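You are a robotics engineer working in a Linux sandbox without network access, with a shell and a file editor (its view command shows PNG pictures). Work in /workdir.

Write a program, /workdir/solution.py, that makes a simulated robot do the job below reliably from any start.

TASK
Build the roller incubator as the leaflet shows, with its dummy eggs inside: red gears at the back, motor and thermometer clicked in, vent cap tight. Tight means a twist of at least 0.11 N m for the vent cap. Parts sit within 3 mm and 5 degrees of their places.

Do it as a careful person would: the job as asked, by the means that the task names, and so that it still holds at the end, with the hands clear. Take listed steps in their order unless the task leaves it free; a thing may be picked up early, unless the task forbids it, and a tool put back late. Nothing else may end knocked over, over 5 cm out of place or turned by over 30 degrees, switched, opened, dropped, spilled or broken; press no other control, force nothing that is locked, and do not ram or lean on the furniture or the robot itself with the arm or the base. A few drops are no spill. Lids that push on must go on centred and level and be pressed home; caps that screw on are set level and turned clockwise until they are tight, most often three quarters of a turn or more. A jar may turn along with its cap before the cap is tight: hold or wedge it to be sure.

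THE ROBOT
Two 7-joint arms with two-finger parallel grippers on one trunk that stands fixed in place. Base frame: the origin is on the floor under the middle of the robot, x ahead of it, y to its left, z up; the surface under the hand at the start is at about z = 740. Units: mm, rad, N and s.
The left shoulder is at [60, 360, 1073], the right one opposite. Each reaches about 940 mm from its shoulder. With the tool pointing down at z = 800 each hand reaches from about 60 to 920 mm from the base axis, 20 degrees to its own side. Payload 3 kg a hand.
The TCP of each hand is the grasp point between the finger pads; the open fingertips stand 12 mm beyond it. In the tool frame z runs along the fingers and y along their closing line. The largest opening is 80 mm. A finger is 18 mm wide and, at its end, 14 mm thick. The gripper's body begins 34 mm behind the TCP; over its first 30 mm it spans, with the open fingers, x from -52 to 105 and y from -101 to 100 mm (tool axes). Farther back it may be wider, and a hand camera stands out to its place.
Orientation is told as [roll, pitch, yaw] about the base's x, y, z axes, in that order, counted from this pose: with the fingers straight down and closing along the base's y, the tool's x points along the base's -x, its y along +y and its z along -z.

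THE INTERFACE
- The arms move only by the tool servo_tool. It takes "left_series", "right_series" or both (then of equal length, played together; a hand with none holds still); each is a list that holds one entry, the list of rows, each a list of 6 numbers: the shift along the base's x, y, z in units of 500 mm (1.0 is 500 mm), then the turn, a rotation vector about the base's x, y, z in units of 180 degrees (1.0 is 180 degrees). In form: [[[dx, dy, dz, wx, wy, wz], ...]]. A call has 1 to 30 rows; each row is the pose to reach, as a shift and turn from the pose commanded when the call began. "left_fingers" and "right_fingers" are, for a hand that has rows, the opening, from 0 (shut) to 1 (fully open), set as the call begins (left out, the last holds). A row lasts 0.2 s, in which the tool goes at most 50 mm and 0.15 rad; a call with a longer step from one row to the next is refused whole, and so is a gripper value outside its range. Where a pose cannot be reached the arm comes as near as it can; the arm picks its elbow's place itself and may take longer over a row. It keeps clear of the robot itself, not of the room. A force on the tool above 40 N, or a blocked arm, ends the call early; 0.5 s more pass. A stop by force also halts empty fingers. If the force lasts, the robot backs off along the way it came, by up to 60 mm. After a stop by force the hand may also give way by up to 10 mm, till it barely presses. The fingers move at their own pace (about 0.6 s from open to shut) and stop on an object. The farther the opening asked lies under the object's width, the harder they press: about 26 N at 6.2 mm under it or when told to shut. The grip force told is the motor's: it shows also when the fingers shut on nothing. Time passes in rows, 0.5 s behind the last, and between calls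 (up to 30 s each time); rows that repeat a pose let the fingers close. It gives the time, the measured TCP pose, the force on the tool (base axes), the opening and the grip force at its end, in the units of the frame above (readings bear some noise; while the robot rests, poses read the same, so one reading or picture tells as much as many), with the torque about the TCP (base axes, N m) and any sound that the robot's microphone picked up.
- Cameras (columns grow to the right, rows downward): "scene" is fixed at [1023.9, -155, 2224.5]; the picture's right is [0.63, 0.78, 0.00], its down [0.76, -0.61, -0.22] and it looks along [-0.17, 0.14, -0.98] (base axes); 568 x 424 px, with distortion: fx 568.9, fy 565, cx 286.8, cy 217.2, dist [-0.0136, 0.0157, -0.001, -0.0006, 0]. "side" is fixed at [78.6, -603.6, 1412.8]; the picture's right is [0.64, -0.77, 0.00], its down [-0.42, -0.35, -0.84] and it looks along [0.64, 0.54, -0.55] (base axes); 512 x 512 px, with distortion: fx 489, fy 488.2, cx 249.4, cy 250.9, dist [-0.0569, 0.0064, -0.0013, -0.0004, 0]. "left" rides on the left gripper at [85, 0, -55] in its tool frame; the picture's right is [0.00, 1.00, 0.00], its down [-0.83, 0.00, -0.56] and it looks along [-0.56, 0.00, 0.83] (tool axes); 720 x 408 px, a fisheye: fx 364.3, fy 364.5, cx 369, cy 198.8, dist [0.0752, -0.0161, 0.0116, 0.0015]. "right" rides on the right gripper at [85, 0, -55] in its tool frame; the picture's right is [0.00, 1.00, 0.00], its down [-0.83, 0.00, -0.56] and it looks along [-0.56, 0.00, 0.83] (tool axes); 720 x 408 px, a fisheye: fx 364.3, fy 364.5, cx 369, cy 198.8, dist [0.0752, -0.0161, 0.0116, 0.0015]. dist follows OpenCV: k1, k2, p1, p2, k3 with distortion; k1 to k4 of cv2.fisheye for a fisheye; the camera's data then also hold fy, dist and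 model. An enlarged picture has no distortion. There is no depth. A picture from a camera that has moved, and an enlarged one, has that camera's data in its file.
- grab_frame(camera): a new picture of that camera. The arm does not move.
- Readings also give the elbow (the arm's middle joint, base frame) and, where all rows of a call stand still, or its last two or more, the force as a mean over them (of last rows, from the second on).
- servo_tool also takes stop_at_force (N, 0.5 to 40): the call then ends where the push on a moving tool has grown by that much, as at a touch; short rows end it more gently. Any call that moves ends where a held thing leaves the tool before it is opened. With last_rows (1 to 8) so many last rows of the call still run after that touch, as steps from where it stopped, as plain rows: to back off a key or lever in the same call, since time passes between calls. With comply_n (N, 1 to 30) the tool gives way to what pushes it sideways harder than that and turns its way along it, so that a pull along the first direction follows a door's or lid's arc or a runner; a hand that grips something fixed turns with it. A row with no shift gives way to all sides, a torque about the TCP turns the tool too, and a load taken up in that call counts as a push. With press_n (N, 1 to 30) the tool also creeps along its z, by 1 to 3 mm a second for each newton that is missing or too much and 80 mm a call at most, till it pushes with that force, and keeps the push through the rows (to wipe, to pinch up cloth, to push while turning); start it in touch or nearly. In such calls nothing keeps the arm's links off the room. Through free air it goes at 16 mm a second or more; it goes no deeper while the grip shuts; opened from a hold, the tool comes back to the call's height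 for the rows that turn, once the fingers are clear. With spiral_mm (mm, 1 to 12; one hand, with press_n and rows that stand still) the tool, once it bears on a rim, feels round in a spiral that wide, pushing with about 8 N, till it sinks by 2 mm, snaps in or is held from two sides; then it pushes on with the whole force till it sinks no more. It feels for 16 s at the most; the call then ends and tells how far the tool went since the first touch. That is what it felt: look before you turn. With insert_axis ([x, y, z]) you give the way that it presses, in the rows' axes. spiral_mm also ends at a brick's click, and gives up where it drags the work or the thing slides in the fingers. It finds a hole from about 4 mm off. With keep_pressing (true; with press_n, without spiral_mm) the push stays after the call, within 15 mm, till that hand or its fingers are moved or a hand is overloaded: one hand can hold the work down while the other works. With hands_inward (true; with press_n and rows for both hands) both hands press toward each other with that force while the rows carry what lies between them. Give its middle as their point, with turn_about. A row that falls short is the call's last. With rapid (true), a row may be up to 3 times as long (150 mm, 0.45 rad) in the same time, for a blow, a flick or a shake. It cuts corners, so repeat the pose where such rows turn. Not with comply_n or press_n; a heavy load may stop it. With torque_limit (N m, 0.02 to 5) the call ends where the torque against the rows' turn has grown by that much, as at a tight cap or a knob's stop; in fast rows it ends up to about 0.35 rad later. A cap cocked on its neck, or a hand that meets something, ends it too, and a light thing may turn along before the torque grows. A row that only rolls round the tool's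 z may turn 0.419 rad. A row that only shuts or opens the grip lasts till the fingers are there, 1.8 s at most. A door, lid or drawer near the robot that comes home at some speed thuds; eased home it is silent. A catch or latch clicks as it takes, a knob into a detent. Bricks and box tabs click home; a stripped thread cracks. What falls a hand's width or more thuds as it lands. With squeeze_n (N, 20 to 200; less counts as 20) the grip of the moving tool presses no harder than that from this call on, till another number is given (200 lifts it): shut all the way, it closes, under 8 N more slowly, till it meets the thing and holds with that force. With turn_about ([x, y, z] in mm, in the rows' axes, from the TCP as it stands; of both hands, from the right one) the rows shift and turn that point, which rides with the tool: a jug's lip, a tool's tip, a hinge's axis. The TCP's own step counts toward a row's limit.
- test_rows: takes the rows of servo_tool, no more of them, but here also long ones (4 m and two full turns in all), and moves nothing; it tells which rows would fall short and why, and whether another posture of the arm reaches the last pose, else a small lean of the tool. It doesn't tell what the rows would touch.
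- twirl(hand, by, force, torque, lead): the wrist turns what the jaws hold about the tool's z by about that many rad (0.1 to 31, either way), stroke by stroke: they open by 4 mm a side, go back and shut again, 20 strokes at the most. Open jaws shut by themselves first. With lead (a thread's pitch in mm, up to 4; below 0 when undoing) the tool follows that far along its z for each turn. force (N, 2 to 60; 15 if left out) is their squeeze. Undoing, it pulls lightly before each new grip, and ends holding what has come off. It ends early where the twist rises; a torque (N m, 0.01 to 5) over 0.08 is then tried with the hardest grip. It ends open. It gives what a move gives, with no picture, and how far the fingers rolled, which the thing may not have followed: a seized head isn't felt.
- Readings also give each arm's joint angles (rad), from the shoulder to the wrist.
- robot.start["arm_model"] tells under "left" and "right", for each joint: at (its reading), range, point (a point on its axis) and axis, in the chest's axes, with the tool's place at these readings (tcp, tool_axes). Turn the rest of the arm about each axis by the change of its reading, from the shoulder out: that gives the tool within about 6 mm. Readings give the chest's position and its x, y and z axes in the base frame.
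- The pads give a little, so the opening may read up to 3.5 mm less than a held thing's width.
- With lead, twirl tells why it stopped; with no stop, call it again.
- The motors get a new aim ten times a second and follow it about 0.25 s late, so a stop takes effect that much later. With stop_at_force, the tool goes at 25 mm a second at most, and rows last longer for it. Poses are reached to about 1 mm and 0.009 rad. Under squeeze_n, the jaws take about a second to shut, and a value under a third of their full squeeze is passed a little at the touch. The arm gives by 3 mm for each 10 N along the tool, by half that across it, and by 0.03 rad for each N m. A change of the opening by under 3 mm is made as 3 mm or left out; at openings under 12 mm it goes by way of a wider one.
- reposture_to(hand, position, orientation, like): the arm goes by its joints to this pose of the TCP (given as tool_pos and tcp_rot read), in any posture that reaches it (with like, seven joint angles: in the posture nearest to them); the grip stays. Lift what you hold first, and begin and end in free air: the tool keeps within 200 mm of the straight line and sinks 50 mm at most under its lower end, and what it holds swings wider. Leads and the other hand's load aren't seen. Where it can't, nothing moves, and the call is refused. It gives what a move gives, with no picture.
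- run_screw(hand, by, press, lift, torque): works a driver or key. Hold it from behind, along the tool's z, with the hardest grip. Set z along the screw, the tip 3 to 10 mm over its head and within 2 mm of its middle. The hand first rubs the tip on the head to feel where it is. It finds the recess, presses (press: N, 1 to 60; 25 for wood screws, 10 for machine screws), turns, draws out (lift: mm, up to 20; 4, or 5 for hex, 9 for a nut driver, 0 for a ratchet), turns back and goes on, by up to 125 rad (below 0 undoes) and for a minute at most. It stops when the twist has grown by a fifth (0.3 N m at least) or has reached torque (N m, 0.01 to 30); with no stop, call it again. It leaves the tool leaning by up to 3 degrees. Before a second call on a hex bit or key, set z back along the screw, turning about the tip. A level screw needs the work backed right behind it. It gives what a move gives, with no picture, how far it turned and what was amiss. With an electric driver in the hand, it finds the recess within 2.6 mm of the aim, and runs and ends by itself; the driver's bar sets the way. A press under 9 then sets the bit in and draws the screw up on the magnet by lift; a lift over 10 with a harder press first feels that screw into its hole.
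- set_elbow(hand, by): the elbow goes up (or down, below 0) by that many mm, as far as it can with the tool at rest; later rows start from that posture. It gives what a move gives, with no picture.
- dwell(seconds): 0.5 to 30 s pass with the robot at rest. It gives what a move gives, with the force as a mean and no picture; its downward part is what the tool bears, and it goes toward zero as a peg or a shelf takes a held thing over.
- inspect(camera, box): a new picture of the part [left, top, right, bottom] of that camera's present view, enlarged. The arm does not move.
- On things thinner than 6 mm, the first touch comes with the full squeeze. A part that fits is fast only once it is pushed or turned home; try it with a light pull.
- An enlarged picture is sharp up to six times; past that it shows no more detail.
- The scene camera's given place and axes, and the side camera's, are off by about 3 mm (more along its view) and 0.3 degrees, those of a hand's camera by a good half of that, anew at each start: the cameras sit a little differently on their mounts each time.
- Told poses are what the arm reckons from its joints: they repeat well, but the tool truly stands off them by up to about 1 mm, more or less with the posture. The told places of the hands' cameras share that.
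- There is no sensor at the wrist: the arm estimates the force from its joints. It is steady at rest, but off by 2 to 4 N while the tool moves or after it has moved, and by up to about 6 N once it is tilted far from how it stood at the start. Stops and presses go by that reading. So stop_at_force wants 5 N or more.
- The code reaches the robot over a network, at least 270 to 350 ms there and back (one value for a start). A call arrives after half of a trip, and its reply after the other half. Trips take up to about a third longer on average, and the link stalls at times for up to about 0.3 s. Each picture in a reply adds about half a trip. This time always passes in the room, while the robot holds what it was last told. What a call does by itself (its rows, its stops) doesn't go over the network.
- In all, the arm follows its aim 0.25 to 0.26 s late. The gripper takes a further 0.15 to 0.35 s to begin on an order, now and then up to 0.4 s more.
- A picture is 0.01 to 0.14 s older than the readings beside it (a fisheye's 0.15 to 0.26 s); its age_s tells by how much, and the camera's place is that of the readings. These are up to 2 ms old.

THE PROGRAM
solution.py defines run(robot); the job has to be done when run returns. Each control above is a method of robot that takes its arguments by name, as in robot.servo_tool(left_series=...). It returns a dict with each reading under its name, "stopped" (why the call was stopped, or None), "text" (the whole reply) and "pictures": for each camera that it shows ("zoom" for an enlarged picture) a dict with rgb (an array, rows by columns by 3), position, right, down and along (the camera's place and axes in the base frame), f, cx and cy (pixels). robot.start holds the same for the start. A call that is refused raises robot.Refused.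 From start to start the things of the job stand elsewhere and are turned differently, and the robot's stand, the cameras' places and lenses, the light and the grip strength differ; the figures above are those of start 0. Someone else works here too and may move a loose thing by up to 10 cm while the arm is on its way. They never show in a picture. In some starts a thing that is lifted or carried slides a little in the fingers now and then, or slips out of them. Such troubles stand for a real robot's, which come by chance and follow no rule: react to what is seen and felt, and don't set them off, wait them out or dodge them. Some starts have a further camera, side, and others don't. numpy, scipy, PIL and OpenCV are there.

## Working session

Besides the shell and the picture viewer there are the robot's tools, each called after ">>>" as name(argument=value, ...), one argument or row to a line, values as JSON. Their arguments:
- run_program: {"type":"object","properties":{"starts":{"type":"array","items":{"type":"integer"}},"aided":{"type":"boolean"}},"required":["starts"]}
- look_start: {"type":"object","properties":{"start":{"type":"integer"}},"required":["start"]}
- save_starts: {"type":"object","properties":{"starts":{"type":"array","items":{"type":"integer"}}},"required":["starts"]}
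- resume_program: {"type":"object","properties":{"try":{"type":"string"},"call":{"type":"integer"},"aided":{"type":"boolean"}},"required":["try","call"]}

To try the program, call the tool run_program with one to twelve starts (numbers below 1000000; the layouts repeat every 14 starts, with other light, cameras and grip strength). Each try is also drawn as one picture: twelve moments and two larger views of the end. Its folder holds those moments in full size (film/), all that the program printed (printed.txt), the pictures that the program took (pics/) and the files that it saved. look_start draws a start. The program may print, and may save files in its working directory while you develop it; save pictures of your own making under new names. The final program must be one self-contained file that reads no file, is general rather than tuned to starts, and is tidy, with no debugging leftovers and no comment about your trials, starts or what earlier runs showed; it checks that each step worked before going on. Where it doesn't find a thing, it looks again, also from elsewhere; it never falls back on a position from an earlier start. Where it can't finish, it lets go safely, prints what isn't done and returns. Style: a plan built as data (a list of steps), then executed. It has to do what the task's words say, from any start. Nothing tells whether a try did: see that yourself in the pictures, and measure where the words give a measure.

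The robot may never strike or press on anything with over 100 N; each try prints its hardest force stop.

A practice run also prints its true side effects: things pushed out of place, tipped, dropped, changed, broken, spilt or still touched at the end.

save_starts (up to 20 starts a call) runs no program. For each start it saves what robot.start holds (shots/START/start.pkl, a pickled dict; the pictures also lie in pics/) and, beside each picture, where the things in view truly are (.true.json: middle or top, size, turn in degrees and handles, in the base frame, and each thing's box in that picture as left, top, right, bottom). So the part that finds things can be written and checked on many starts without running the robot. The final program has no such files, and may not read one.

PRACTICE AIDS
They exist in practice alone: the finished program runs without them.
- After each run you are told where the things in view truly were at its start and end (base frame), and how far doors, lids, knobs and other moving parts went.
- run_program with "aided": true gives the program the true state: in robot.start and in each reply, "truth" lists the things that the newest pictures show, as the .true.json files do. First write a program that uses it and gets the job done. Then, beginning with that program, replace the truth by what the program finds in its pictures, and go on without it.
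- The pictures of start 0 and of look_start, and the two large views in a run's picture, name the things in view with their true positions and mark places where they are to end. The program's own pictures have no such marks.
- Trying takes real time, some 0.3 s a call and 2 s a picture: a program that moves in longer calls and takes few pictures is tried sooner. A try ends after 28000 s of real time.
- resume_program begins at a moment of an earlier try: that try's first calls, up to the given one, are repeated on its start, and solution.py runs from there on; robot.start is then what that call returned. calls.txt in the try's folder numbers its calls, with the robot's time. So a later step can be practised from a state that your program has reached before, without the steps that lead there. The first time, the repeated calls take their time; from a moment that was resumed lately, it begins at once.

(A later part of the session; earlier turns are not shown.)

```bash
cd /workdir && ls && wc -l src/*.py dev/*.py && cat dev/mk.sh dev/build.sh && ls runs | tail -30
```

```text
__pycache__
dev
pics
runs
shots
solution.py
src
src_014
src_015
start0
tmp1.py
tmp2.py
tmp3.py
tmp4.py
tmp5.py
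tmp6.py
tmp7.py
tmp8.py
tmp9.py
   202 src/a_geom.py
   157 src/b_cam.py
   163 src/c_arm.py
   121 src/d_parts.py
   295 src/e_see.py
   229 src/f_plan.py
   201 src/g_bench.py
   313 src/h_job.py
    34 dev/camlib.py
    20 dev/dry.py
    10 dev/hand.py
    47 dev/head.py
    39 dev/kin.py
    66 dev/measure.py
    22 dev/moved.py
    10 dev/sheet.py
     8 dev/show.py
     5 dev/sub.py
    30 dev/t_drag.py
    26 dev/t_survey.py
   111 dev/tr.py
    84 dev/wrap.py
  2193 total
#!/bin/bash
# mk.sh [state.pkl]: development build, optionally resuming from a saved state
cd /workdir; cat src/*.py dev/wrap.py > solution.py
if [ -n "$1" ]; then sed -i "s#^RESUME = None#RESUME = '/workdir/$1'#" solution.py; python3 -c "import pickle;print('call',pickle.load(open('$1','rb'))['n'])"; fi
python3 -m py_compile solution.py
if [ -n "$INJ" ]; then sed -i "s#^INJECT = {}#INJECT = dict($INJ)#" solution.py; fi
#!/bin/bash
# the final form: src/*.py without the development notes
cd /workdir; cat src/*.py | sed -E '/^ *note\(.*\)$/d' > solution.py; python3 -m py_compile solution.py && wc -l solution.py; grep -n "note(" solution.py
014_start6
014_start7
014_start8
014_start9
015_start0
015_start10
015_start12
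015_start13
015_start19
015_start2
015_start3
015_start4
015_start6
015_start7
015_start8
015_start9
016_start0
016_start1
016_start15
016_start6
017_start15
018_start15
019_start16
019_start17
019_start18
019_start21
019_start22
019_start23
019_start24
019_start25
```

```bash
cd /workdir && cat src/h_job.py
```

```text
# ---------------------------------------------------------------- handling

NUDGES = [np.array((x, y, 0.0)) for x, y in ((0, 0), (1.5, 1.5), (-1.5, -1.5), (1.5, -1.5))]
CAP_TWIST, CAP_PITCH = 0.17, 2.5
LANDMARKS = Kind("base", [Solid(s.kind, "clear" if s.colour in ("yellow", "brass") else s.colour, s.frame, s.half, s.bore)
                          for s in BASE.solids])


def raised(tool, by):
    """The tool drawn up, straight as far as the fingers' closing line allows."""
    return shifted(tool, unit(Z - tool[:3, 1] * tool[2, 1]) * by)


def above(arm, tool):
    return arm.T[2, 3] - tool[2, 3]


def gripping(hop):
    """Whether the fingers still have the thing between them."""
    return hop.arm.width > hop.grip.width - min(4.5, hop.grip.width / 2)


class Handler(Bench):
    def pick(self, thing, hop):
        """Grip the thing and lift it clear; False if it is not where the plan took it to be."""
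        arm, grip = hop.arm, hop.grip
        self.travel(arm, shifted(raised(thing.T @ hop.pick @ grip.T, 25), Z * (HOVER - 25)), opening=OPEN)
        if not self.still_there(arm, thing):
            return False
        tool = thing.T @ hop.pick @ grip.T
        arm.fingers(grip.width + 2 * hop.pick_play)
        arm.move(raised(tool, 25))
        stopped = arm.move(tool, stop_at_force=7)["stopped"]
        if gap(arm.T, tool)[0] > 3.5:
            raise Trouble(f"the fingers met something on their way to the {thing.kind.name}")
        if stopped:
            arm.move(shifted(arm.T, Z))
        arm.fingers(0)
        note("  grip", bool(stopped), arm.T[:3, 3] - tool[:3, 3], arm.width, grip.width, arm.reading("force"))
        if not gripping(hop) or arm.width > grip.width + 1.5:
            raise Trouble(f"the fingers missed the {thing.kind.name}")
        held = pose(apply(inv(arm.T), tool[:3, 3]) * [1, 0, 1]) @ inv(grip.T)
        thing.hold = Hold(self.look(arm), thing.kind, held, self.bodies(thing))
        arm.go(shifted(arm.T, Z * 25), pace=12)
        return True

    def let_go(self, arm, opening):
        """Open the fingers this far and draw the hand up; then open them fully."""
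        arm.fingers(opening)
        arm.move(raised(arm.T, 25), pace=12)
        arm.move(shifted(arm.T, Z * (HOVER - 25)))
        arm.fingers(OPEN)

    def aim(self, thing, hop, site=None):
        """The tool pose that brings the held thing to the hop's end, by a fresh look at the thing and at the site."""
        arm, target = hop.arm, hop.put
        if not gripping(hop):
            raise Trouble(f"the {thing.kind.name} slipped out")
        picture = self.look(arm)
        thing.hold.follow(picture)
        thing.T = picture.tool @ thing.hold.T
        note("  truth", thing)
        if site:
            kind = LANDMARKS if site.kind is BASE else site.kind
            seen = refine([picture], kind, site.T, (0.5, 0.5, 0.1, 1e-4, 1e-4, 0.001), self.bodies(site), coarse=2)
            note("  site", round(seen.score, 2), seen.T[:3, 3] - site.T[:3, 3])
            if seen.score > 0.3:
                target = seen.T @ inv(site.T) @ target
        return target @ inv(thing.hold.T)

    def set_down(self, thing, hop):
        """Put the held thing down, loose, at the hop's end."""
        self.travel(hop.arm, shifted(hop.put @ inv(thing.hold.T), Z * 22), thing)
        tool = self.aim(thing, hop)
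        hop.arm.go(shifted(tool, Z * 10))
        hop.arm.move(shifted(tool, -Z * 3), stop_at_force=6)
        note("  set", hop.arm.T[:3, 3] - tool[:3, 3], hop.arm.reading("force"), hop.arm.width)
        thing.T, thing.hold = hop.put, None
        self.let_go(hop.arm, hop.grip.width + 2 * hop.put_play)
        self.still_there(hop.arm, thing)

    def install(self, thing, hop, step):
        """Lower the held thing into its seat, make it fast as the step says, let go and check it."""
        arm, site = hop.arm, self.of(step.on)[0]
        self.travel(arm, shifted(hop.put @ inv(thing.hold.T), Z * (step.entry + 20)), thing)
        for nudge in NUDGES:
            tool, arm.clicks = shifted(self.aim(thing, hop, site), nudge), 0
            arm.go(shifted(tool, Z * (step.entry + 8)))
            arm.move(shifted(tool, -Z * 3), stop_at_force=6)
            note("  set", arm.T[:3, 3] - tool[:3, 3], arm.reading("force"), arm.width)
            for _ in range(2):
                if step.short < above(arm, tool) < step.entry + 5:
                    arm.feel(10, 4)
                    note("  felt", arm.T[:3, 3] - tool[:3, 3], rotvec(arm.T @ inv(tool)) / DEG, arm.reading("force"))
            if above(arm, tool) <= step.short:
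                break
            arm.go(shifted(arm.T, Z * (step.entry + 20 - above(arm, tool))), pace=12)
        else:
            raise Trouble(f"the {thing.kind.name} won't go in")
        thing.T, thing.hold = hop.put, None
        thing.done = step.finish(self, thing, hop, tool)
        if not thing.done:
            raise Trouble(f"the {thing.kind.name} does not sit right")

    def leave(self, thing, hop, home):
        """Let go of the seated thing; it has to be seen at its place."""
        self.let_go(hop.arm, hop.grip.width + 2 * hop.put_play)
        return self.in_place(hop.arm, thing)

    def click(self, thing, hop, home):
        """Press the seated thing down till it is heard to click: in the grip, then harder, with the fingertips on its top."""
        arm = hop.arm
        for spiral in (2.5, 4, 4):
            if not arm.clicks:
                arm.feel(30, spiral)
                note("  press", arm.T[:3, 3] - home[:3, 3], rotvec(arm.T @ inv(home)) / DEG, arm.reading("force"))
        self.let_go(arm, hop.grip.width + 2 * hop.put_play)
        if arm.clicks:
            return True
        tips, top = apply(home, finger_points(0)), apply(thing.T, Z * skin(thing.kind, 5)[:, 2].max())
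        tool = shifted(home, top - tips[tips[:, 2] < tips[:, 2].min() + 1].mean(0))
        arm.fingers(0)
        arm.go(shifted(tool, Z * 25))
        arm.move(shifted(tool, -Z * 14), stop_at_force=33)
        note("  push", arm.T[:3, 3] - tool[:3, 3], arm.reading("force"))
        down = above(arm, tool) < 1
        self.let_go(arm, 0)
        return arm.clicks > 0 or down and self.in_place(arm, thing)

    def screw(self, thing, hop, home):
        """Turn the seated cap till it is tight. If it binds before it has run down its thread, it is cocked: undo it."""
        arm, rolled, bound = hop.arm, 0.0, False
        for _ in range(4):
            reply = arm.call("twirl", hand=arm.name, by=12, force=20, torque=CAP_TWIST, lead=CAP_PITCH)
            rolled, bound = rolled + abs(reply["fingers rolled"]), "torque" in (reply["stopped"] or "")
            note("  twirl", arm.T[:3, 3] - home[:3, 3], arm.reading("torque"), reply["fingers rolled"])
            if reply["stopped"]:
                break
        tight = bound and rolled > 3 * math.pi
        if not tight:
            arm.call("twirl", hand=arm.name, by=-min(rolled + 6, 30), force=20, lead=-CAP_PITCH)
        self.let_go(arm, hop.grip.width + 2 * hop.put_play)
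        return tight

    def in_place(self, arm, thing):
        """Whether the pictures show the thing at its place: one from where the hand stands, or else close ones."""
        for views in (lambda: [self.look(arm)], lambda: self.close_views(thing.kind, thing.T)):
            pictures = views()
            spread = (1, 1, 0.1, 0.005, 0.005, 0.02) if len(pictures) == 1 else (1.5, 1.5, 1, 0.02, 0.02, 0.02)
            seen = refine(pictures, thing.kind, thing.T, spread, self.bodies(thing), coarse=1.5)
            far, turn = difference(thing.kind, seen.T, thing.T)
            note("  left", round(seen.score, 2), seen.T[:3, 3] - thing.T[:3, 3], rotvec(seen.T @ inv(thing.T)) / DEG)
            note("  truth", thing)
            if seen.score > (SURE if len(pictures) == 1 else LIKELY) and far < 2.5 and turn < 4 * DEG:
                thing.T = seen.T
                return True
        return False

    def slide(self, thing, drag):
        """Draw the thing over the table with a fingertip on its top."""
        arm, before = drag.arm, thing.T
        self.travel(arm, shifted(drag.tool, Z * HOVER), opening=OPEN)
        if not self.still_there(arm, thing):
            return
        tool = shifted(drag.tool, middle(thing.kind, thing.T) - middle(thing.kind, before))
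        arm.fingers(drag.opening)
        arm.move(shifted(tool, Z * 10))
        arm.move(shifted(tool, -Z * 4), stop_at_force=6)
        note("  touch", arm.T[:3, 3] - tool[:3, 3], arm.reading("force"))
        arm.move(arm.T, shifted(arm.T, drag.way), pace=8, press_n=7, insert_axis=[0, 0, -1])
        note("  slid", drag.way, arm.T[:3, 3] - tool[:3, 3], arm.reading("force"))
        self.let_go(arm, drag.opening)
        thing.T = shifted(thing.T, drag.way)
        self.still_there(arm, thing)

    def make(self, thing, move, step=None):
        """Carry out a drag or a hop. If it goes wrong, free the hand and find the thing again."""
        arm, origin = move.arm, thing.T
        try:
            if isinstance(move, Drag):
                self.slide(thing, move)
            elif self.pick(thing, move):
                origin = thing.T
                self.install(thing, move, step) if move.last else self.set_down(thing, move)
        except Trouble as trouble:
            print(f"Trying again, as {trouble}.")
            if thing.hold:
                arm.fingers(0)
            dropped = thing.hold and not gripping(move)
            if isinstance(move, Hop) and not dropped:
                thing.setbacks[move.choice] += 1
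            if thing.hold and not dropped:
                return self.set_down(thing, move._replace(put=origin @ move.pick, put_play=move.pick_play))
            if dropped:
                thing.T, thing.hold = shifted(origin, (arm.T[:3, 3] - middle(thing.kind, origin)) * [1, 1, 0]), None
            if arm.width < OPEN - 3:
                self.let_go(arm, arm.width if isinstance(move, Drag) else move.grip.width + 2 * move.pick_play)
            self.find(thing, [thing.T])

    def next_move(self, things, goal, straight):
        """The cheapest thing to take toward the goal, with its first hop, or failing that a drag; or None."""
        reliefs = {thing: self.relief(thing) for thing in things}
        planners = (lambda t, r: r.route(self.arms, t, [goal], (), straight),
                    lambda t, r: r.route(self.arms, t, [goal], r.stations(self.arms, t.kind), straight),
                    lambda t, r: None if r.can_hold(self.arms, t.kind, t.T) else r.drag(self.arms, t.kind, t.T))
        for planner, bearable in zip(planners, (10, np.inf, np.inf)):
            moves = [(thing, planner(thing, relief)) for thing, relief in reliefs.items()]
            moves = [(thing, move) for thing, move in moves if move and move.cost < bearable]
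            if moves:
                return min(moves, key=lambda pair: pair[1].cost)
        for thing in things:
            for other in self.things:
                if other.kind.grips and not other.done and 0 < gap(other.T, thing.T)[0] < 300 \
                        and self.relief(thing, other).can_hold(self.arms, thing.kind, thing.T):
                    move = self.aside(other, lambda places: [gap(T, thing.T)[0] > 320 for T in places])
                    if move:
                        return other, move
        return None

    def aside(self, thing, suit):
        """A move that takes the thing, the same side up, toward one of the free places that `suit` approves of."""
        relief = self.relief(thing)
        places = [T for T in relief.stations(self.arms, thing.kind) if T[2, :3] @ thing.T[2, :3] > 0.9]
        places = [T for T, suits in zip(places, suit(places) if places else ()) if suits]
        hop = places and relief.route(self.arms, thing, places)
        if hop:
            return hop._replace(last=False)
        return None if relief.can_hold(self.arms, thing.kind, thing.T) else relief.drag(self.arms, thing.kind, thing.T)

    def goal(self, step):
        site = self.of(step.on)[0]
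        return (site.T if site.done or step.on is BASE else self.things[0].T @ pose(Z * 40)) @ pose(step.at)

    def fit(self, step):
        """Bring one part to its place."""
        things, doubts = [thing for thing in self.of(step.kind) if not thing.done], 2
        for _ in range(14):
            found = self.next_move(things, self.goal(step), step.kind is CAP)
            if found:
                note("move", *found)
                self.make(*found, step)
            elif doubts:
                doubts -= 1
                for thing in things:
                    self.find(thing, [thing.T])
            else:
                raise Trouble(f"there is no way to bring the {step.kind.name}")
            if any(thing.done for thing in things):
                return
        raise Trouble(f"the {step.kind.name} did not get to its place")

    def fetch_early(self, plan):
        """Move aside those parts that the growing incubator would shut in."""
        for kind in dict.fromkeys(step.kind for step in plan):
            last = max(i for i, step in enumerate(plan) if step.kind is kind)
            built = [Thing(step.kind, self.goal(step)) for step in plan[:last]]
            for thing in self.of(kind):
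                gone = {step.kind for step in plan[:last + 1]}
                later = Relief(self.ground, built + [t for t in self.things if t.kind not in gone])
                for _ in range(8):
                    if later.can_hold(self.arms, kind, thing.T):
                        break
                    move = self.aside(thing, lambda places: later.holds(self.arms, kind, places)[0].min((1, 2)) < 2)
                    if not move:
                        break
                    note("early", thing, move)
                    self.make(thing, move)

    def stand_down(self):
        """Lower whatever a hand still holds till it bears, let go, and take both hands clear."""
        for arm in self.arms:
            try:
                if any(thing.hold for thing in self.things) and 2 < arm.width < OPEN - 3:
                    arm.move(shifted(arm.T, Z * (TABLE - arm.T[2, 3])), stop_at_force=6)
                    self.let_go(arm, arm.width + 10)
                self.park(arm)
            except (Trouble, self.robot.Refused) as trouble:
                print(f"The {arm.name} hand stays where it is, as {trouble}.")


# ---------------------------------------------------------------- the job

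# Each step: the part, what it goes on, where (mm, in that thing's frame), how deep it slides in,
# how much of that may be left to the finish, and how it is finished.
Step = namedtuple("Step", "kind on at entry short finish", defaults=(2, Handler.leave))
PLAN = [
    Step(POT, BASE, (-45, -92, 40), 10),
    Step(PAN, BASE, (-8, 26, 40), 6),
    Step(MOTOR, BASE, (45, -92, 40), 12, 10, Handler.click),
    *[Step(ROLLER, BASE, (0, y, 78), 13) for y in SLOTS],
    *[Step(BAR, BASE, (x, 26, 85), 9) for x in (68, -68)],
    *[Step(EGG, BASE, (x, y, 99.8), 4) for x, y in ((24.3, 26), (-30.5, 70), (-30.5, -18))],
    Step(COVER, BASE, (0, 0, 40), 10),
    Step(THERMOMETER, COVER, (0, -92, 98), 28, 24, Handler.click),
    Step(CAP, COVER, (0, 92, 91), 10, 7.7, Handler.screw),
]


def run(robot):
    handler, to_do = Handler(robot), list(PLAN)
    try:
        handler.survey()
        handler.fetch_early(PLAN)
        while to_do:
            handler.fit(to_do[0])
            to_do.pop(0)
        print("The incubator is built.")
    except (Trouble, robot.Refused) as trouble:
        print(f"Giving up, as {trouble}. Not fitted: {', '.join(step.kind.name for step in to_do)}.")
    finally:
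        handler.stand_down()
```

```bash
cd /workdir && cat src/a_geom.py src/b_cam.py
```

```text
import itertools
import math
from collections import namedtuple

import cv2
import numpy as np
from scipy.spatial.transform import Rotation

X, Y, Z = np.eye(3)
DEG = math.pi / 180


# ---------------------------------------------------------------- poses (4 x 4 matrices, mm)

def unit(v):
    return v / (np.linalg.norm(v, axis=-1, keepdims=True) + 1e-12)


def dot(a, b):
    return (a * b).sum(-1)


def pose(at=(0, 0, 0), turn=(0, 0, 0)):
    """The pose with this origin and this rotation vector or matrix."""
    T = np.eye(4)
    turn = np.asarray(turn, float)
    T[:3, :3] = turn if turn.ndim == 2 else cv2.Rodrigues(turn)[0]
    T[:3, 3] = at
    return T


def inv(T):
    return np.linalg.inv(T)


def apply(T, points):
    return np.asarray(points, float) @ T[:3, :3].T + T[:3, 3]


def shifted(T, by):
    return pose(by) @ T


def rotvec(R):
    return Rotation.from_matrix(R[:3, :3]).as_rotvec()


def turned(T, turn, about=None):
    """T turned about a point (its own origin by default) in the base's axes."""
    about = T[:3, 3] if about is None else np.asarray(about, float)
    return pose(about, turn) @ pose(-about) @ T


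def gap(A, B):
    """Distance (mm) and angle (rad) between two poses."""
    return np.linalg.norm(A[:3, 3] - B[:3, 3]), np.linalg.norm(rotvec(A @ inv(B)))


def swing(a, b):
    """The shortest rotation vector that takes direction a to direction b."""
    n = np.cross(a, b)
    return unit(n) * math.atan2(np.linalg.norm(n), a @ b)


# ---------------------------------------------------------------- solids and shapes

class Solid:
    """A box, a tube along its own z, or an ellipsoid; its creases may be rounded."""

    def __init__(self, kind, colour, frame, half, bore=0.0, rounding=0.0):
        self.kind, self.colour, self.bore, self.rounding = kind, colour, bore, rounding
        self.frame, self.back = frame, inv(frame)
        self.half = np.array(half, float)

    def distance(self, points):
        p, h = apply(self.back, points), self.half
        if self.kind == "ball":
            return (np.linalg.norm(p / h, axis=-1) - 1) * h.min()
        if self.kind == "box":
            q = np.abs(p) - h
        else:
            r = np.hypot(p[..., 0], p[..., 1])
            side = np.maximum(r - h[0], self.bore - r) if self.bore else r - h[0]
            q = np.stack([side, np.abs(p[..., 2]) - h[2]], -1)
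        return np.linalg.norm(np.maximum(q, 0), axis=-1) + np.minimum(q.max(-1), 0)

    def cast(self, eye, rays):
        """Depth (inf for a miss) and surface normal for each ray."""
        o, d, h = apply(self.back, eye), rays @ self.frame[:3, :3] + 1e-12, self.half
        lo, hi = (-np.sign(d) * h - o) / d, (np.sign(d) * h - o) / d

        def quadric(scale):
            a, b = dot(d * scale, d * scale), dot(o * scale, d * scale)
            disc = b * b - a * (dot(o * scale, o * scale) - 1)
            root = np.sqrt(np.maximum(disc, 0))
            return np.where(disc > 0, (-b - root) / a, np.inf), np.where(disc > 0, (root - b) / a, -np.inf)

        if self.kind == "box":
            near, far, normal = lo.max(1), hi.min(1), np.eye(3)[lo.argmax(1)]
        else:
            scale = 1 / h if self.kind == "ball" else np.array([1, 1, 0]) / h[0]
            near, far = quadric(scale)
            cap = (lo[:, 2] > near) & (self.kind == "tube")
            near, far = np.maximum(near, lo[:, 2]), np.minimum(far, hi[:, 2])
            if self.bore:
                a, b = quadric(np.array([1, 1, 0]) / self.bore)
                hollow = (a < near) & (near < b)
                near, cap = np.where(hollow, b, near), cap & ~hollow
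            normal = np.where(cap[:, None], Z, unit((o + d * np.minimum(near, 1e4)[:, None]) * scale ** 2))
        return np.where((near < far) & (near > 0), near, np.inf), normal @ self.frame[:3, :3].T

    def edges(self, eye, step):
        """Points and tangents along the creases and the outline as seen from the eye, and how the rounding shifts them."""
        o, h, out = apply(self.back, eye), self.half, []

        def line(mid, axis, half, faces=(0, 0)):
            n = max(1, round(2 * half / step))
            out.append(np.broadcast_arrays(mid + np.outer((np.arange(n) + 0.5) / n * 2 - 1, axis * half), axis, *faces))

        def ring(mid, u, v, faces=(0, 0)):
            n = max(8, round(2 * math.pi * np.linalg.norm(u) / step))
            t = np.arange(n)[:, None] * 2 * math.pi / n
            spokes = u * np.cos(t) + v * np.sin(t)
            out.append(np.broadcast_arrays(mid + spokes, unit(v * np.cos(t) - u * np.sin(t)), faces[0], unit(spokes) * faces[1]))

        if self.kind == "box":
            for axis, a, b in ((X, Y, Z), (Y, Z, X), (Z, X, Y)):
                for faces in ((a, b), (a, -b), (-a, b), (-a, -b)):
                    line(sum(faces) * h, axis, axis @ h, faces)
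        elif self.kind == "tube":
            for r, outward in ((h[0], 1), (self.bore, -1))[:1 + (self.bore > 0)]:
                for end in (-Z, Z):
                    ring(end * h, X * r, Y * r, (end, outward))
            spread = math.acos(min(1, h[0] / (math.hypot(*o[:2]) + 1e-9)))
            for a in math.atan2(o[1], o[0]) + np.array([-spread, spread]):
                line(np.array([math.cos(a), math.sin(a), 0]) * (h[0] + 0.01), Z, h[2])
        else:
            e = o / h
            u = unit(np.cross(e, [0.3, 0.5, 0.8])) * math.sqrt(max(1.002 - 1 / (e @ e), 0))
            ring(e / (e @ e) * h, u * h, np.cross(unit(e), u) * h)
        points, tangents, a, b = [np.vstack(column) for column in zip(*out)]
        view = np.stack([dot(o - points, b), dot(o - points, a)], 1)
        inward = self.rounding * (unit(np.where(view[:, :1] * view[:, 1:] > 0, 1, np.abs(view))) - 1)
        turn = self.frame[:3, :3].T
        return apply(self.frame, points), tangents @ turn, (a * inward[:, :1] + b * inward[:, 1:]) @ turn

    def skin(self, step):
        """Points spread over the outer surface."""
        h = self.half
        axes = [np.linspace(-1, 1, int(2 * v / step) + 2) for v in h]
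        p = np.stack(np.meshgrid(*axes), -1).reshape(-1, 3)
        p = p[np.abs(p).max(1) > 0.999]
        if self.kind == "ball":
            p = unit(p)
        elif self.kind == "tube":
            p[:, :2] = unit(p[:, :2]) * np.abs(p[:, :2]).max(1, keepdims=True)
        return apply(self.frame, p * h)


def span(value):
    """Middle and half length of (low, high), or of a length centred on zero."""
    return (0.0, value / 2) if np.isscalar(value) else ((value[0] + value[1]) / 2, abs(value[1] - value[0]) / 2)


def box(colour, x, y, z, rounding=0.0):
    mid, half = zip(span(x), span(y), span(z))
    return Solid("box", colour, pose(mid), half, 0.0, rounding)


def tube(colour, across, along, at=(0, 0, 0), bore=0.0, axis=Z, rounding=0.0):
    mid, half = span(along)
    frame = pose(at + axis * mid, swing(Z, axis))
    return Solid("tube", colour, frame, (across / 2, across / 2, half), bore / 2, rounding)


def fence(colour, x, y, z, wall):
    """Four walls round the inner rectangle x by y."""
    (mx, hx), (my, hy) = span(x), span(y)
    walls = []
    for s in (-1, 1):
        walls.append(box(colour, (mx + s * hx, mx + s * (hx + wall)), (my - hy - wall, my + hy + wall), z))
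        walls.append(box(colour, (mx - hx, mx + hx), (my + s * hy, my + s * (hy + wall)), z))
    return walls


def cast(bodies, eye, rays):
    """Depth, normal and colour name of what each ray meets first; bodies are (solids, pose)."""
    depth, normal = np.full(len(rays), np.inf), np.zeros((len(rays), 3))
    colour = np.full(len(rays), "", dtype="U8")
    for solids, T in bodies:
        o, d = apply(inv(T), eye), rays @ T[:3, :3]
        for solid in solids:
            to = solid.frame[:3, 3] - o
            near = np.flatnonzero(to @ to - (d @ to) ** 2 < solid.half @ solid.half)
            if len(near):
                t, n = solid.cast(o, d[near])
                first = t < depth[near]
                hit = near[first]
                depth[hit], normal[hit], colour[hit] = t[first], n[first] @ T[:3, :3].T, solid.colour
    mirrors_table = rays[:, 2] - 2 * dot(rays, normal) * normal[:, 2] < 0.3
    colour[mirrors_table & (colour == "steel")] = "mirror"
    return depth, normal, colour


# ---------------------------------------------------------------- pictures

# Colours against the table top: log(red / green) and log(blue / green) with their spreads, and the
# range of log(brightness).
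COLOURS = {
    "table": (0.0, 0.15, 0.0, 0.11, -1.4, 0.3), "clear": (0.17, 0.1, 0.0, 0.08, -0.4, 0.45),
    "white": (0.3, 0.11, -0.05, 0.18, 0.1, 9), "grey": (0.26, 0.1, 0.035, 0.07, -0.9, 0.1),
    "black": (0.26, 0.13, 0.0, 0.14, -9, -0.15), "steel": (0.3, 0.13, 0.0, 0.1, -0.3, 9),
    "egg": (0.18, 0.14, -0.03, 0.07, 0.15, 9), "blue": (-0.15, 0.22, 0.28, 0.13, -9, 9),
    "green": (-0.25, 0.25, -0.34, 0.15, -9, 9), "red": (1.0, 0.35, -0.08, 0.2, -9, 9),
    "yellow": (0.45, 0.25, -0.8, 0.4, -9, 9), "brass": (0.6, 0.35, -0.9, 0.6, -9, 9)}


def likeness(colour, tint, shade=0.0):
    """How much these tints look like the colour, from 0 to 1; it may be darker by `shade`."""
    red, red_spread, blue, blue_spread, dark, bright = COLOURS[colour]
    off = ((tint[..., 0] - red) / red_spread) ** 2 + ((tint[..., 1] - blue) / blue_spread) ** 2
    off += (np.maximum(np.maximum(dark - shade - tint[..., 2], tint[..., 2] - bright), 0) / 0.12) ** 2
    return 1 / (1 + (off / 2) ** 2)


class Picture:
    """One picture with its camera's model; T is the camera's pose (x right, y down, z along)."""

    def __init__(self, data, hides=()):
        self.rgb = np.ascontiguousarray(data["rgb"])
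        u, _, v = np.linalg.svd(np.array([data["right"], data["down"], data["along"]], float).T)
        self.T = self.told = pose(data["position"], u @ v)
        self.focal = np.array([data["f"], data.get("fy", data["f"])], float)
        self.centre = np.array([data["cx"], data["cy"]], float)
        self.model, self.dist = data.get("model"), np.array(data.get("dist", [0.0] * 5), float)
        self.smooth = cv2.GaussianBlur(self.rgb.astype(np.float32), (0, 0), 1.0)
        self.hides, self.clear = list(hides), 1 - self.covered(hides)
        log = np.log(cv2.GaussianBlur(self.rgb.astype(np.float32), (0, 0), 0.6) + 8)
        tint = np.stack([log[..., 0] - log[..., 1], log[..., 2] - log[..., 1], log[..., 1]], -1)
        teal = (tint[..., 0] < -0.17) & (np.abs(tint[..., 1]) < 0.14) & (tint[..., 2] > 4.1)
        self.tint = tint - (np.median(tint[teal], 0) if teal.mean() > 0.04 else np.float32([-0.31, 0.0, 4.9]))

    @property
    def eye(self):
        return self.T[:3, 3]

    def project(self, points, T=None):
        q = apply(inv(self.T if T is None else T), points)
        p, k = q[..., :2] / np.maximum(q[..., 2:], 1e-3), self.dist
        r2 = dot(p, p)[..., None]
        if self.model == "fisheye":
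            t = np.arctan(np.sqrt(r2) + 1e-9)
            p = p / (np.sqrt(r2) + 1e-9) * t * np.polyval([*k[3::-1], 1], t * t)
        elif self.model:
            r2 = np.minimum(r2, 1.5)
            p = p * (np.polyval([k[4], k[1], k[0], 1], r2) + 2 * (p @ k[[3, 2]])[..., None]) + r2 * k[[3, 2]]
        return p * self.focal + self.centre

    def covered(self, bodies):
        """A mask of the pixels in which these bodies lie."""
        mask = np.zeros(self.rgb.shape[:2], np.uint8)
        for solids, T in bodies:
            for solid in solids:
                points = apply(T, solid.skin(6 + solid.half.max() / 6))
                ahead = points[unit(points - self.eye) @ self.T[:3, 2] > 0.2]
                if len(ahead) and solid.colour != "clear":
                    cv2.fillConvexPoly(mask, cv2.convexHull(np.clip(self.project(ahead), -2000, 2000).astype(np.int32)), 1)
        return mask

    def inside(self, uv, margin=2):
        return ((uv > margin) & (uv < np.array(self.rgb.shape[1::-1]) - 1 - margin)).all(-1)

    def sample(self, uv, image=None):
        flat = uv.reshape(-1, uv.shape[-2], 2).astype(np.float32)
        got = cv2.remap(self.smooth if image is None else image, flat, None, cv2.INTER_LINEAR,
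                        borderMode=cv2.BORDER_REPLICATE)
        return got.reshape(*uv.shape[:-1], -1)

    def shows(self, uv):
        """Which of these pixels lie in the picture and clear of the fingers."""
        return self.inside(uv) & (self.sample(uv, self.clear)[..., 0] > 0)


Outline = namedtuple("Outline", "points tangents sides")


def outline(picture, solids, T, step, others=()):
    """The edges of a shape that this picture should show, in the shape's own frame."""
    eye, bodies = picture.eye, [(solids, T), *others, *picture.hides]
    found = [s.edges(apply(inv(T), eye), step) for s in solids if s.colour not in ("clear", "hidden")]
    points, tangents, shifts = [np.vstack(column) for column in zip(*found)]
    world = apply(T, points)
    keep = picture.inside(picture.project(world), 6)
    keep[keep] = cast(bodies, eye, unit(world[keep] - eye))[0] > np.linalg.norm(world[keep] - eye, axis=1) - 0.3
    points, tangents, world = (points + shifts)[keep], tangents[keep], world[keep]
    across = np.cross(unit(world - eye), tangents @ T[:3, :3].T)
    (d1, n1, c1), (d2, n2, c2) = [cast(bodies, eye, unit(world + unit(across) * s - eye)) for s in (-0.4, 0.4)]
    step_in_depth = np.abs(np.minimum(d1, 1e5) - np.minimum(d2, 1e5)) > 4
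    real = ((c1 != c2) | (np.abs(dot(n1, n2)) < 0.8) | step_in_depth) & (np.linalg.norm(across, axis=1) > 0.3)
    real &= (c1 != "hidden") & (c2 != "hidden")
    return Outline(points[real], tangents[real], np.stack([c1, c2], 1)[real])


def edge_normals(picture, edges, T, camera=None):
    """Pixels of the edge points, and image normals that point from their first side to their second."""
    uv = picture.project(apply(T, edges.points), camera)
    along = unit(picture.project(apply(T, edges.points + edges.tangents * 0.1), camera) - uv)
    return uv, np.stack([-along[:, 1], along[:, 0]], 1)


def edge_response(picture, uv, normal, reach):
    """Offsets along the normals, and how strong an edge peaks at each of them."""
    offsets = np.arange(-reach - 2, reach + 3, dtype=float)
    line = uv[:, None] + normal[:, None] * offsets[:, None]
    side = normal[:, None, ::-1] * [1, -1]
    profile = sum(picture.sample(line + side * k) for k in (-3, -1.5, 0, 1.5, 3)) / 5
    g = np.linalg.norm(profile[:, 2:] - profile[:, :-2], axis=-1) / (profile[:, 1:-1].mean(-1) + 50)
    a, b, c = g[:, :-2], g[:, 1:-1], g[:, 2:]
    peak = (b > a) & (b >= c)
    fine = np.where(peak, 0.5 * (a - c) / np.minimum(a - 2 * b + c, -1e-9), 0)
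    return offsets[2:-2] + fine, peak * b ** 2 / (b ** 2 + 0.12 ** 2)


def fit_edges(pictures, solids, model, sigma, widths, step=3.0, others=()):
    """Fit parameters x, so that the shape's edges fall on the pictures' edges.

    model(x, picture) gives the poses of the shape and of the camera; sigma is the prior spread of x,
    widths the search widths (mm), from coarse to fine. Returns x and the share of edges that match.
    """
    x, sigma, share = np.zeros(len(sigma)), np.array(sigma, float), 0.0
    for width in widths:
        rows = []
        for picture in pictures:
            T, picture.T = model(x, picture)
            edges = outline(picture, solids, T, step, others)
            if len(edges.points) < 5:
                continue
            uv, normal = edge_normals(picture, edges, T)
            scale = picture.focal[0] / np.linalg.norm(apply(T, edges.points) - picture.eye, axis=1)
            spread = np.maximum(width * scale, 0.8)[:, None]
            offsets, strength = edge_response(picture, uv, normal, int(min(3 * spread.max(), 70)) + 1)
            slopes = []
            for nudge in np.diag(sigma) * 0.01:
                moved, camera = model(x + nudge, picture)
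                slopes.append(dot(picture.project(apply(moved, edges.points), camera) - uv, normal) * 100)
            rows.append((np.array(slopes).T, offsets, strength, spread))
        move = np.zeros(len(x))
        for _ in range(8):
            lhs, rhs, matched = np.eye(len(x)), -x / sigma, [[0.0]]
            for slopes, offsets, strength, spread in rows:
                w = strength * np.exp(-0.5 * ((offsets - (slopes @ move)[:, None]) / spread) ** 2)
                total = w.sum(1)
                weight = total / (total + 0.15) / spread[:, 0] ** 2
                lhs += slopes.T @ (slopes * weight[:, None])
                rhs += slopes.T @ (weight * dot(w, offsets) / (total + 1e-9))
                matched.append(total / (total + 0.15))
            move, share = np.linalg.solve(lhs, rhs), float(np.concatenate(matched).mean())
        x = x + move * sigma
    return x, share
```

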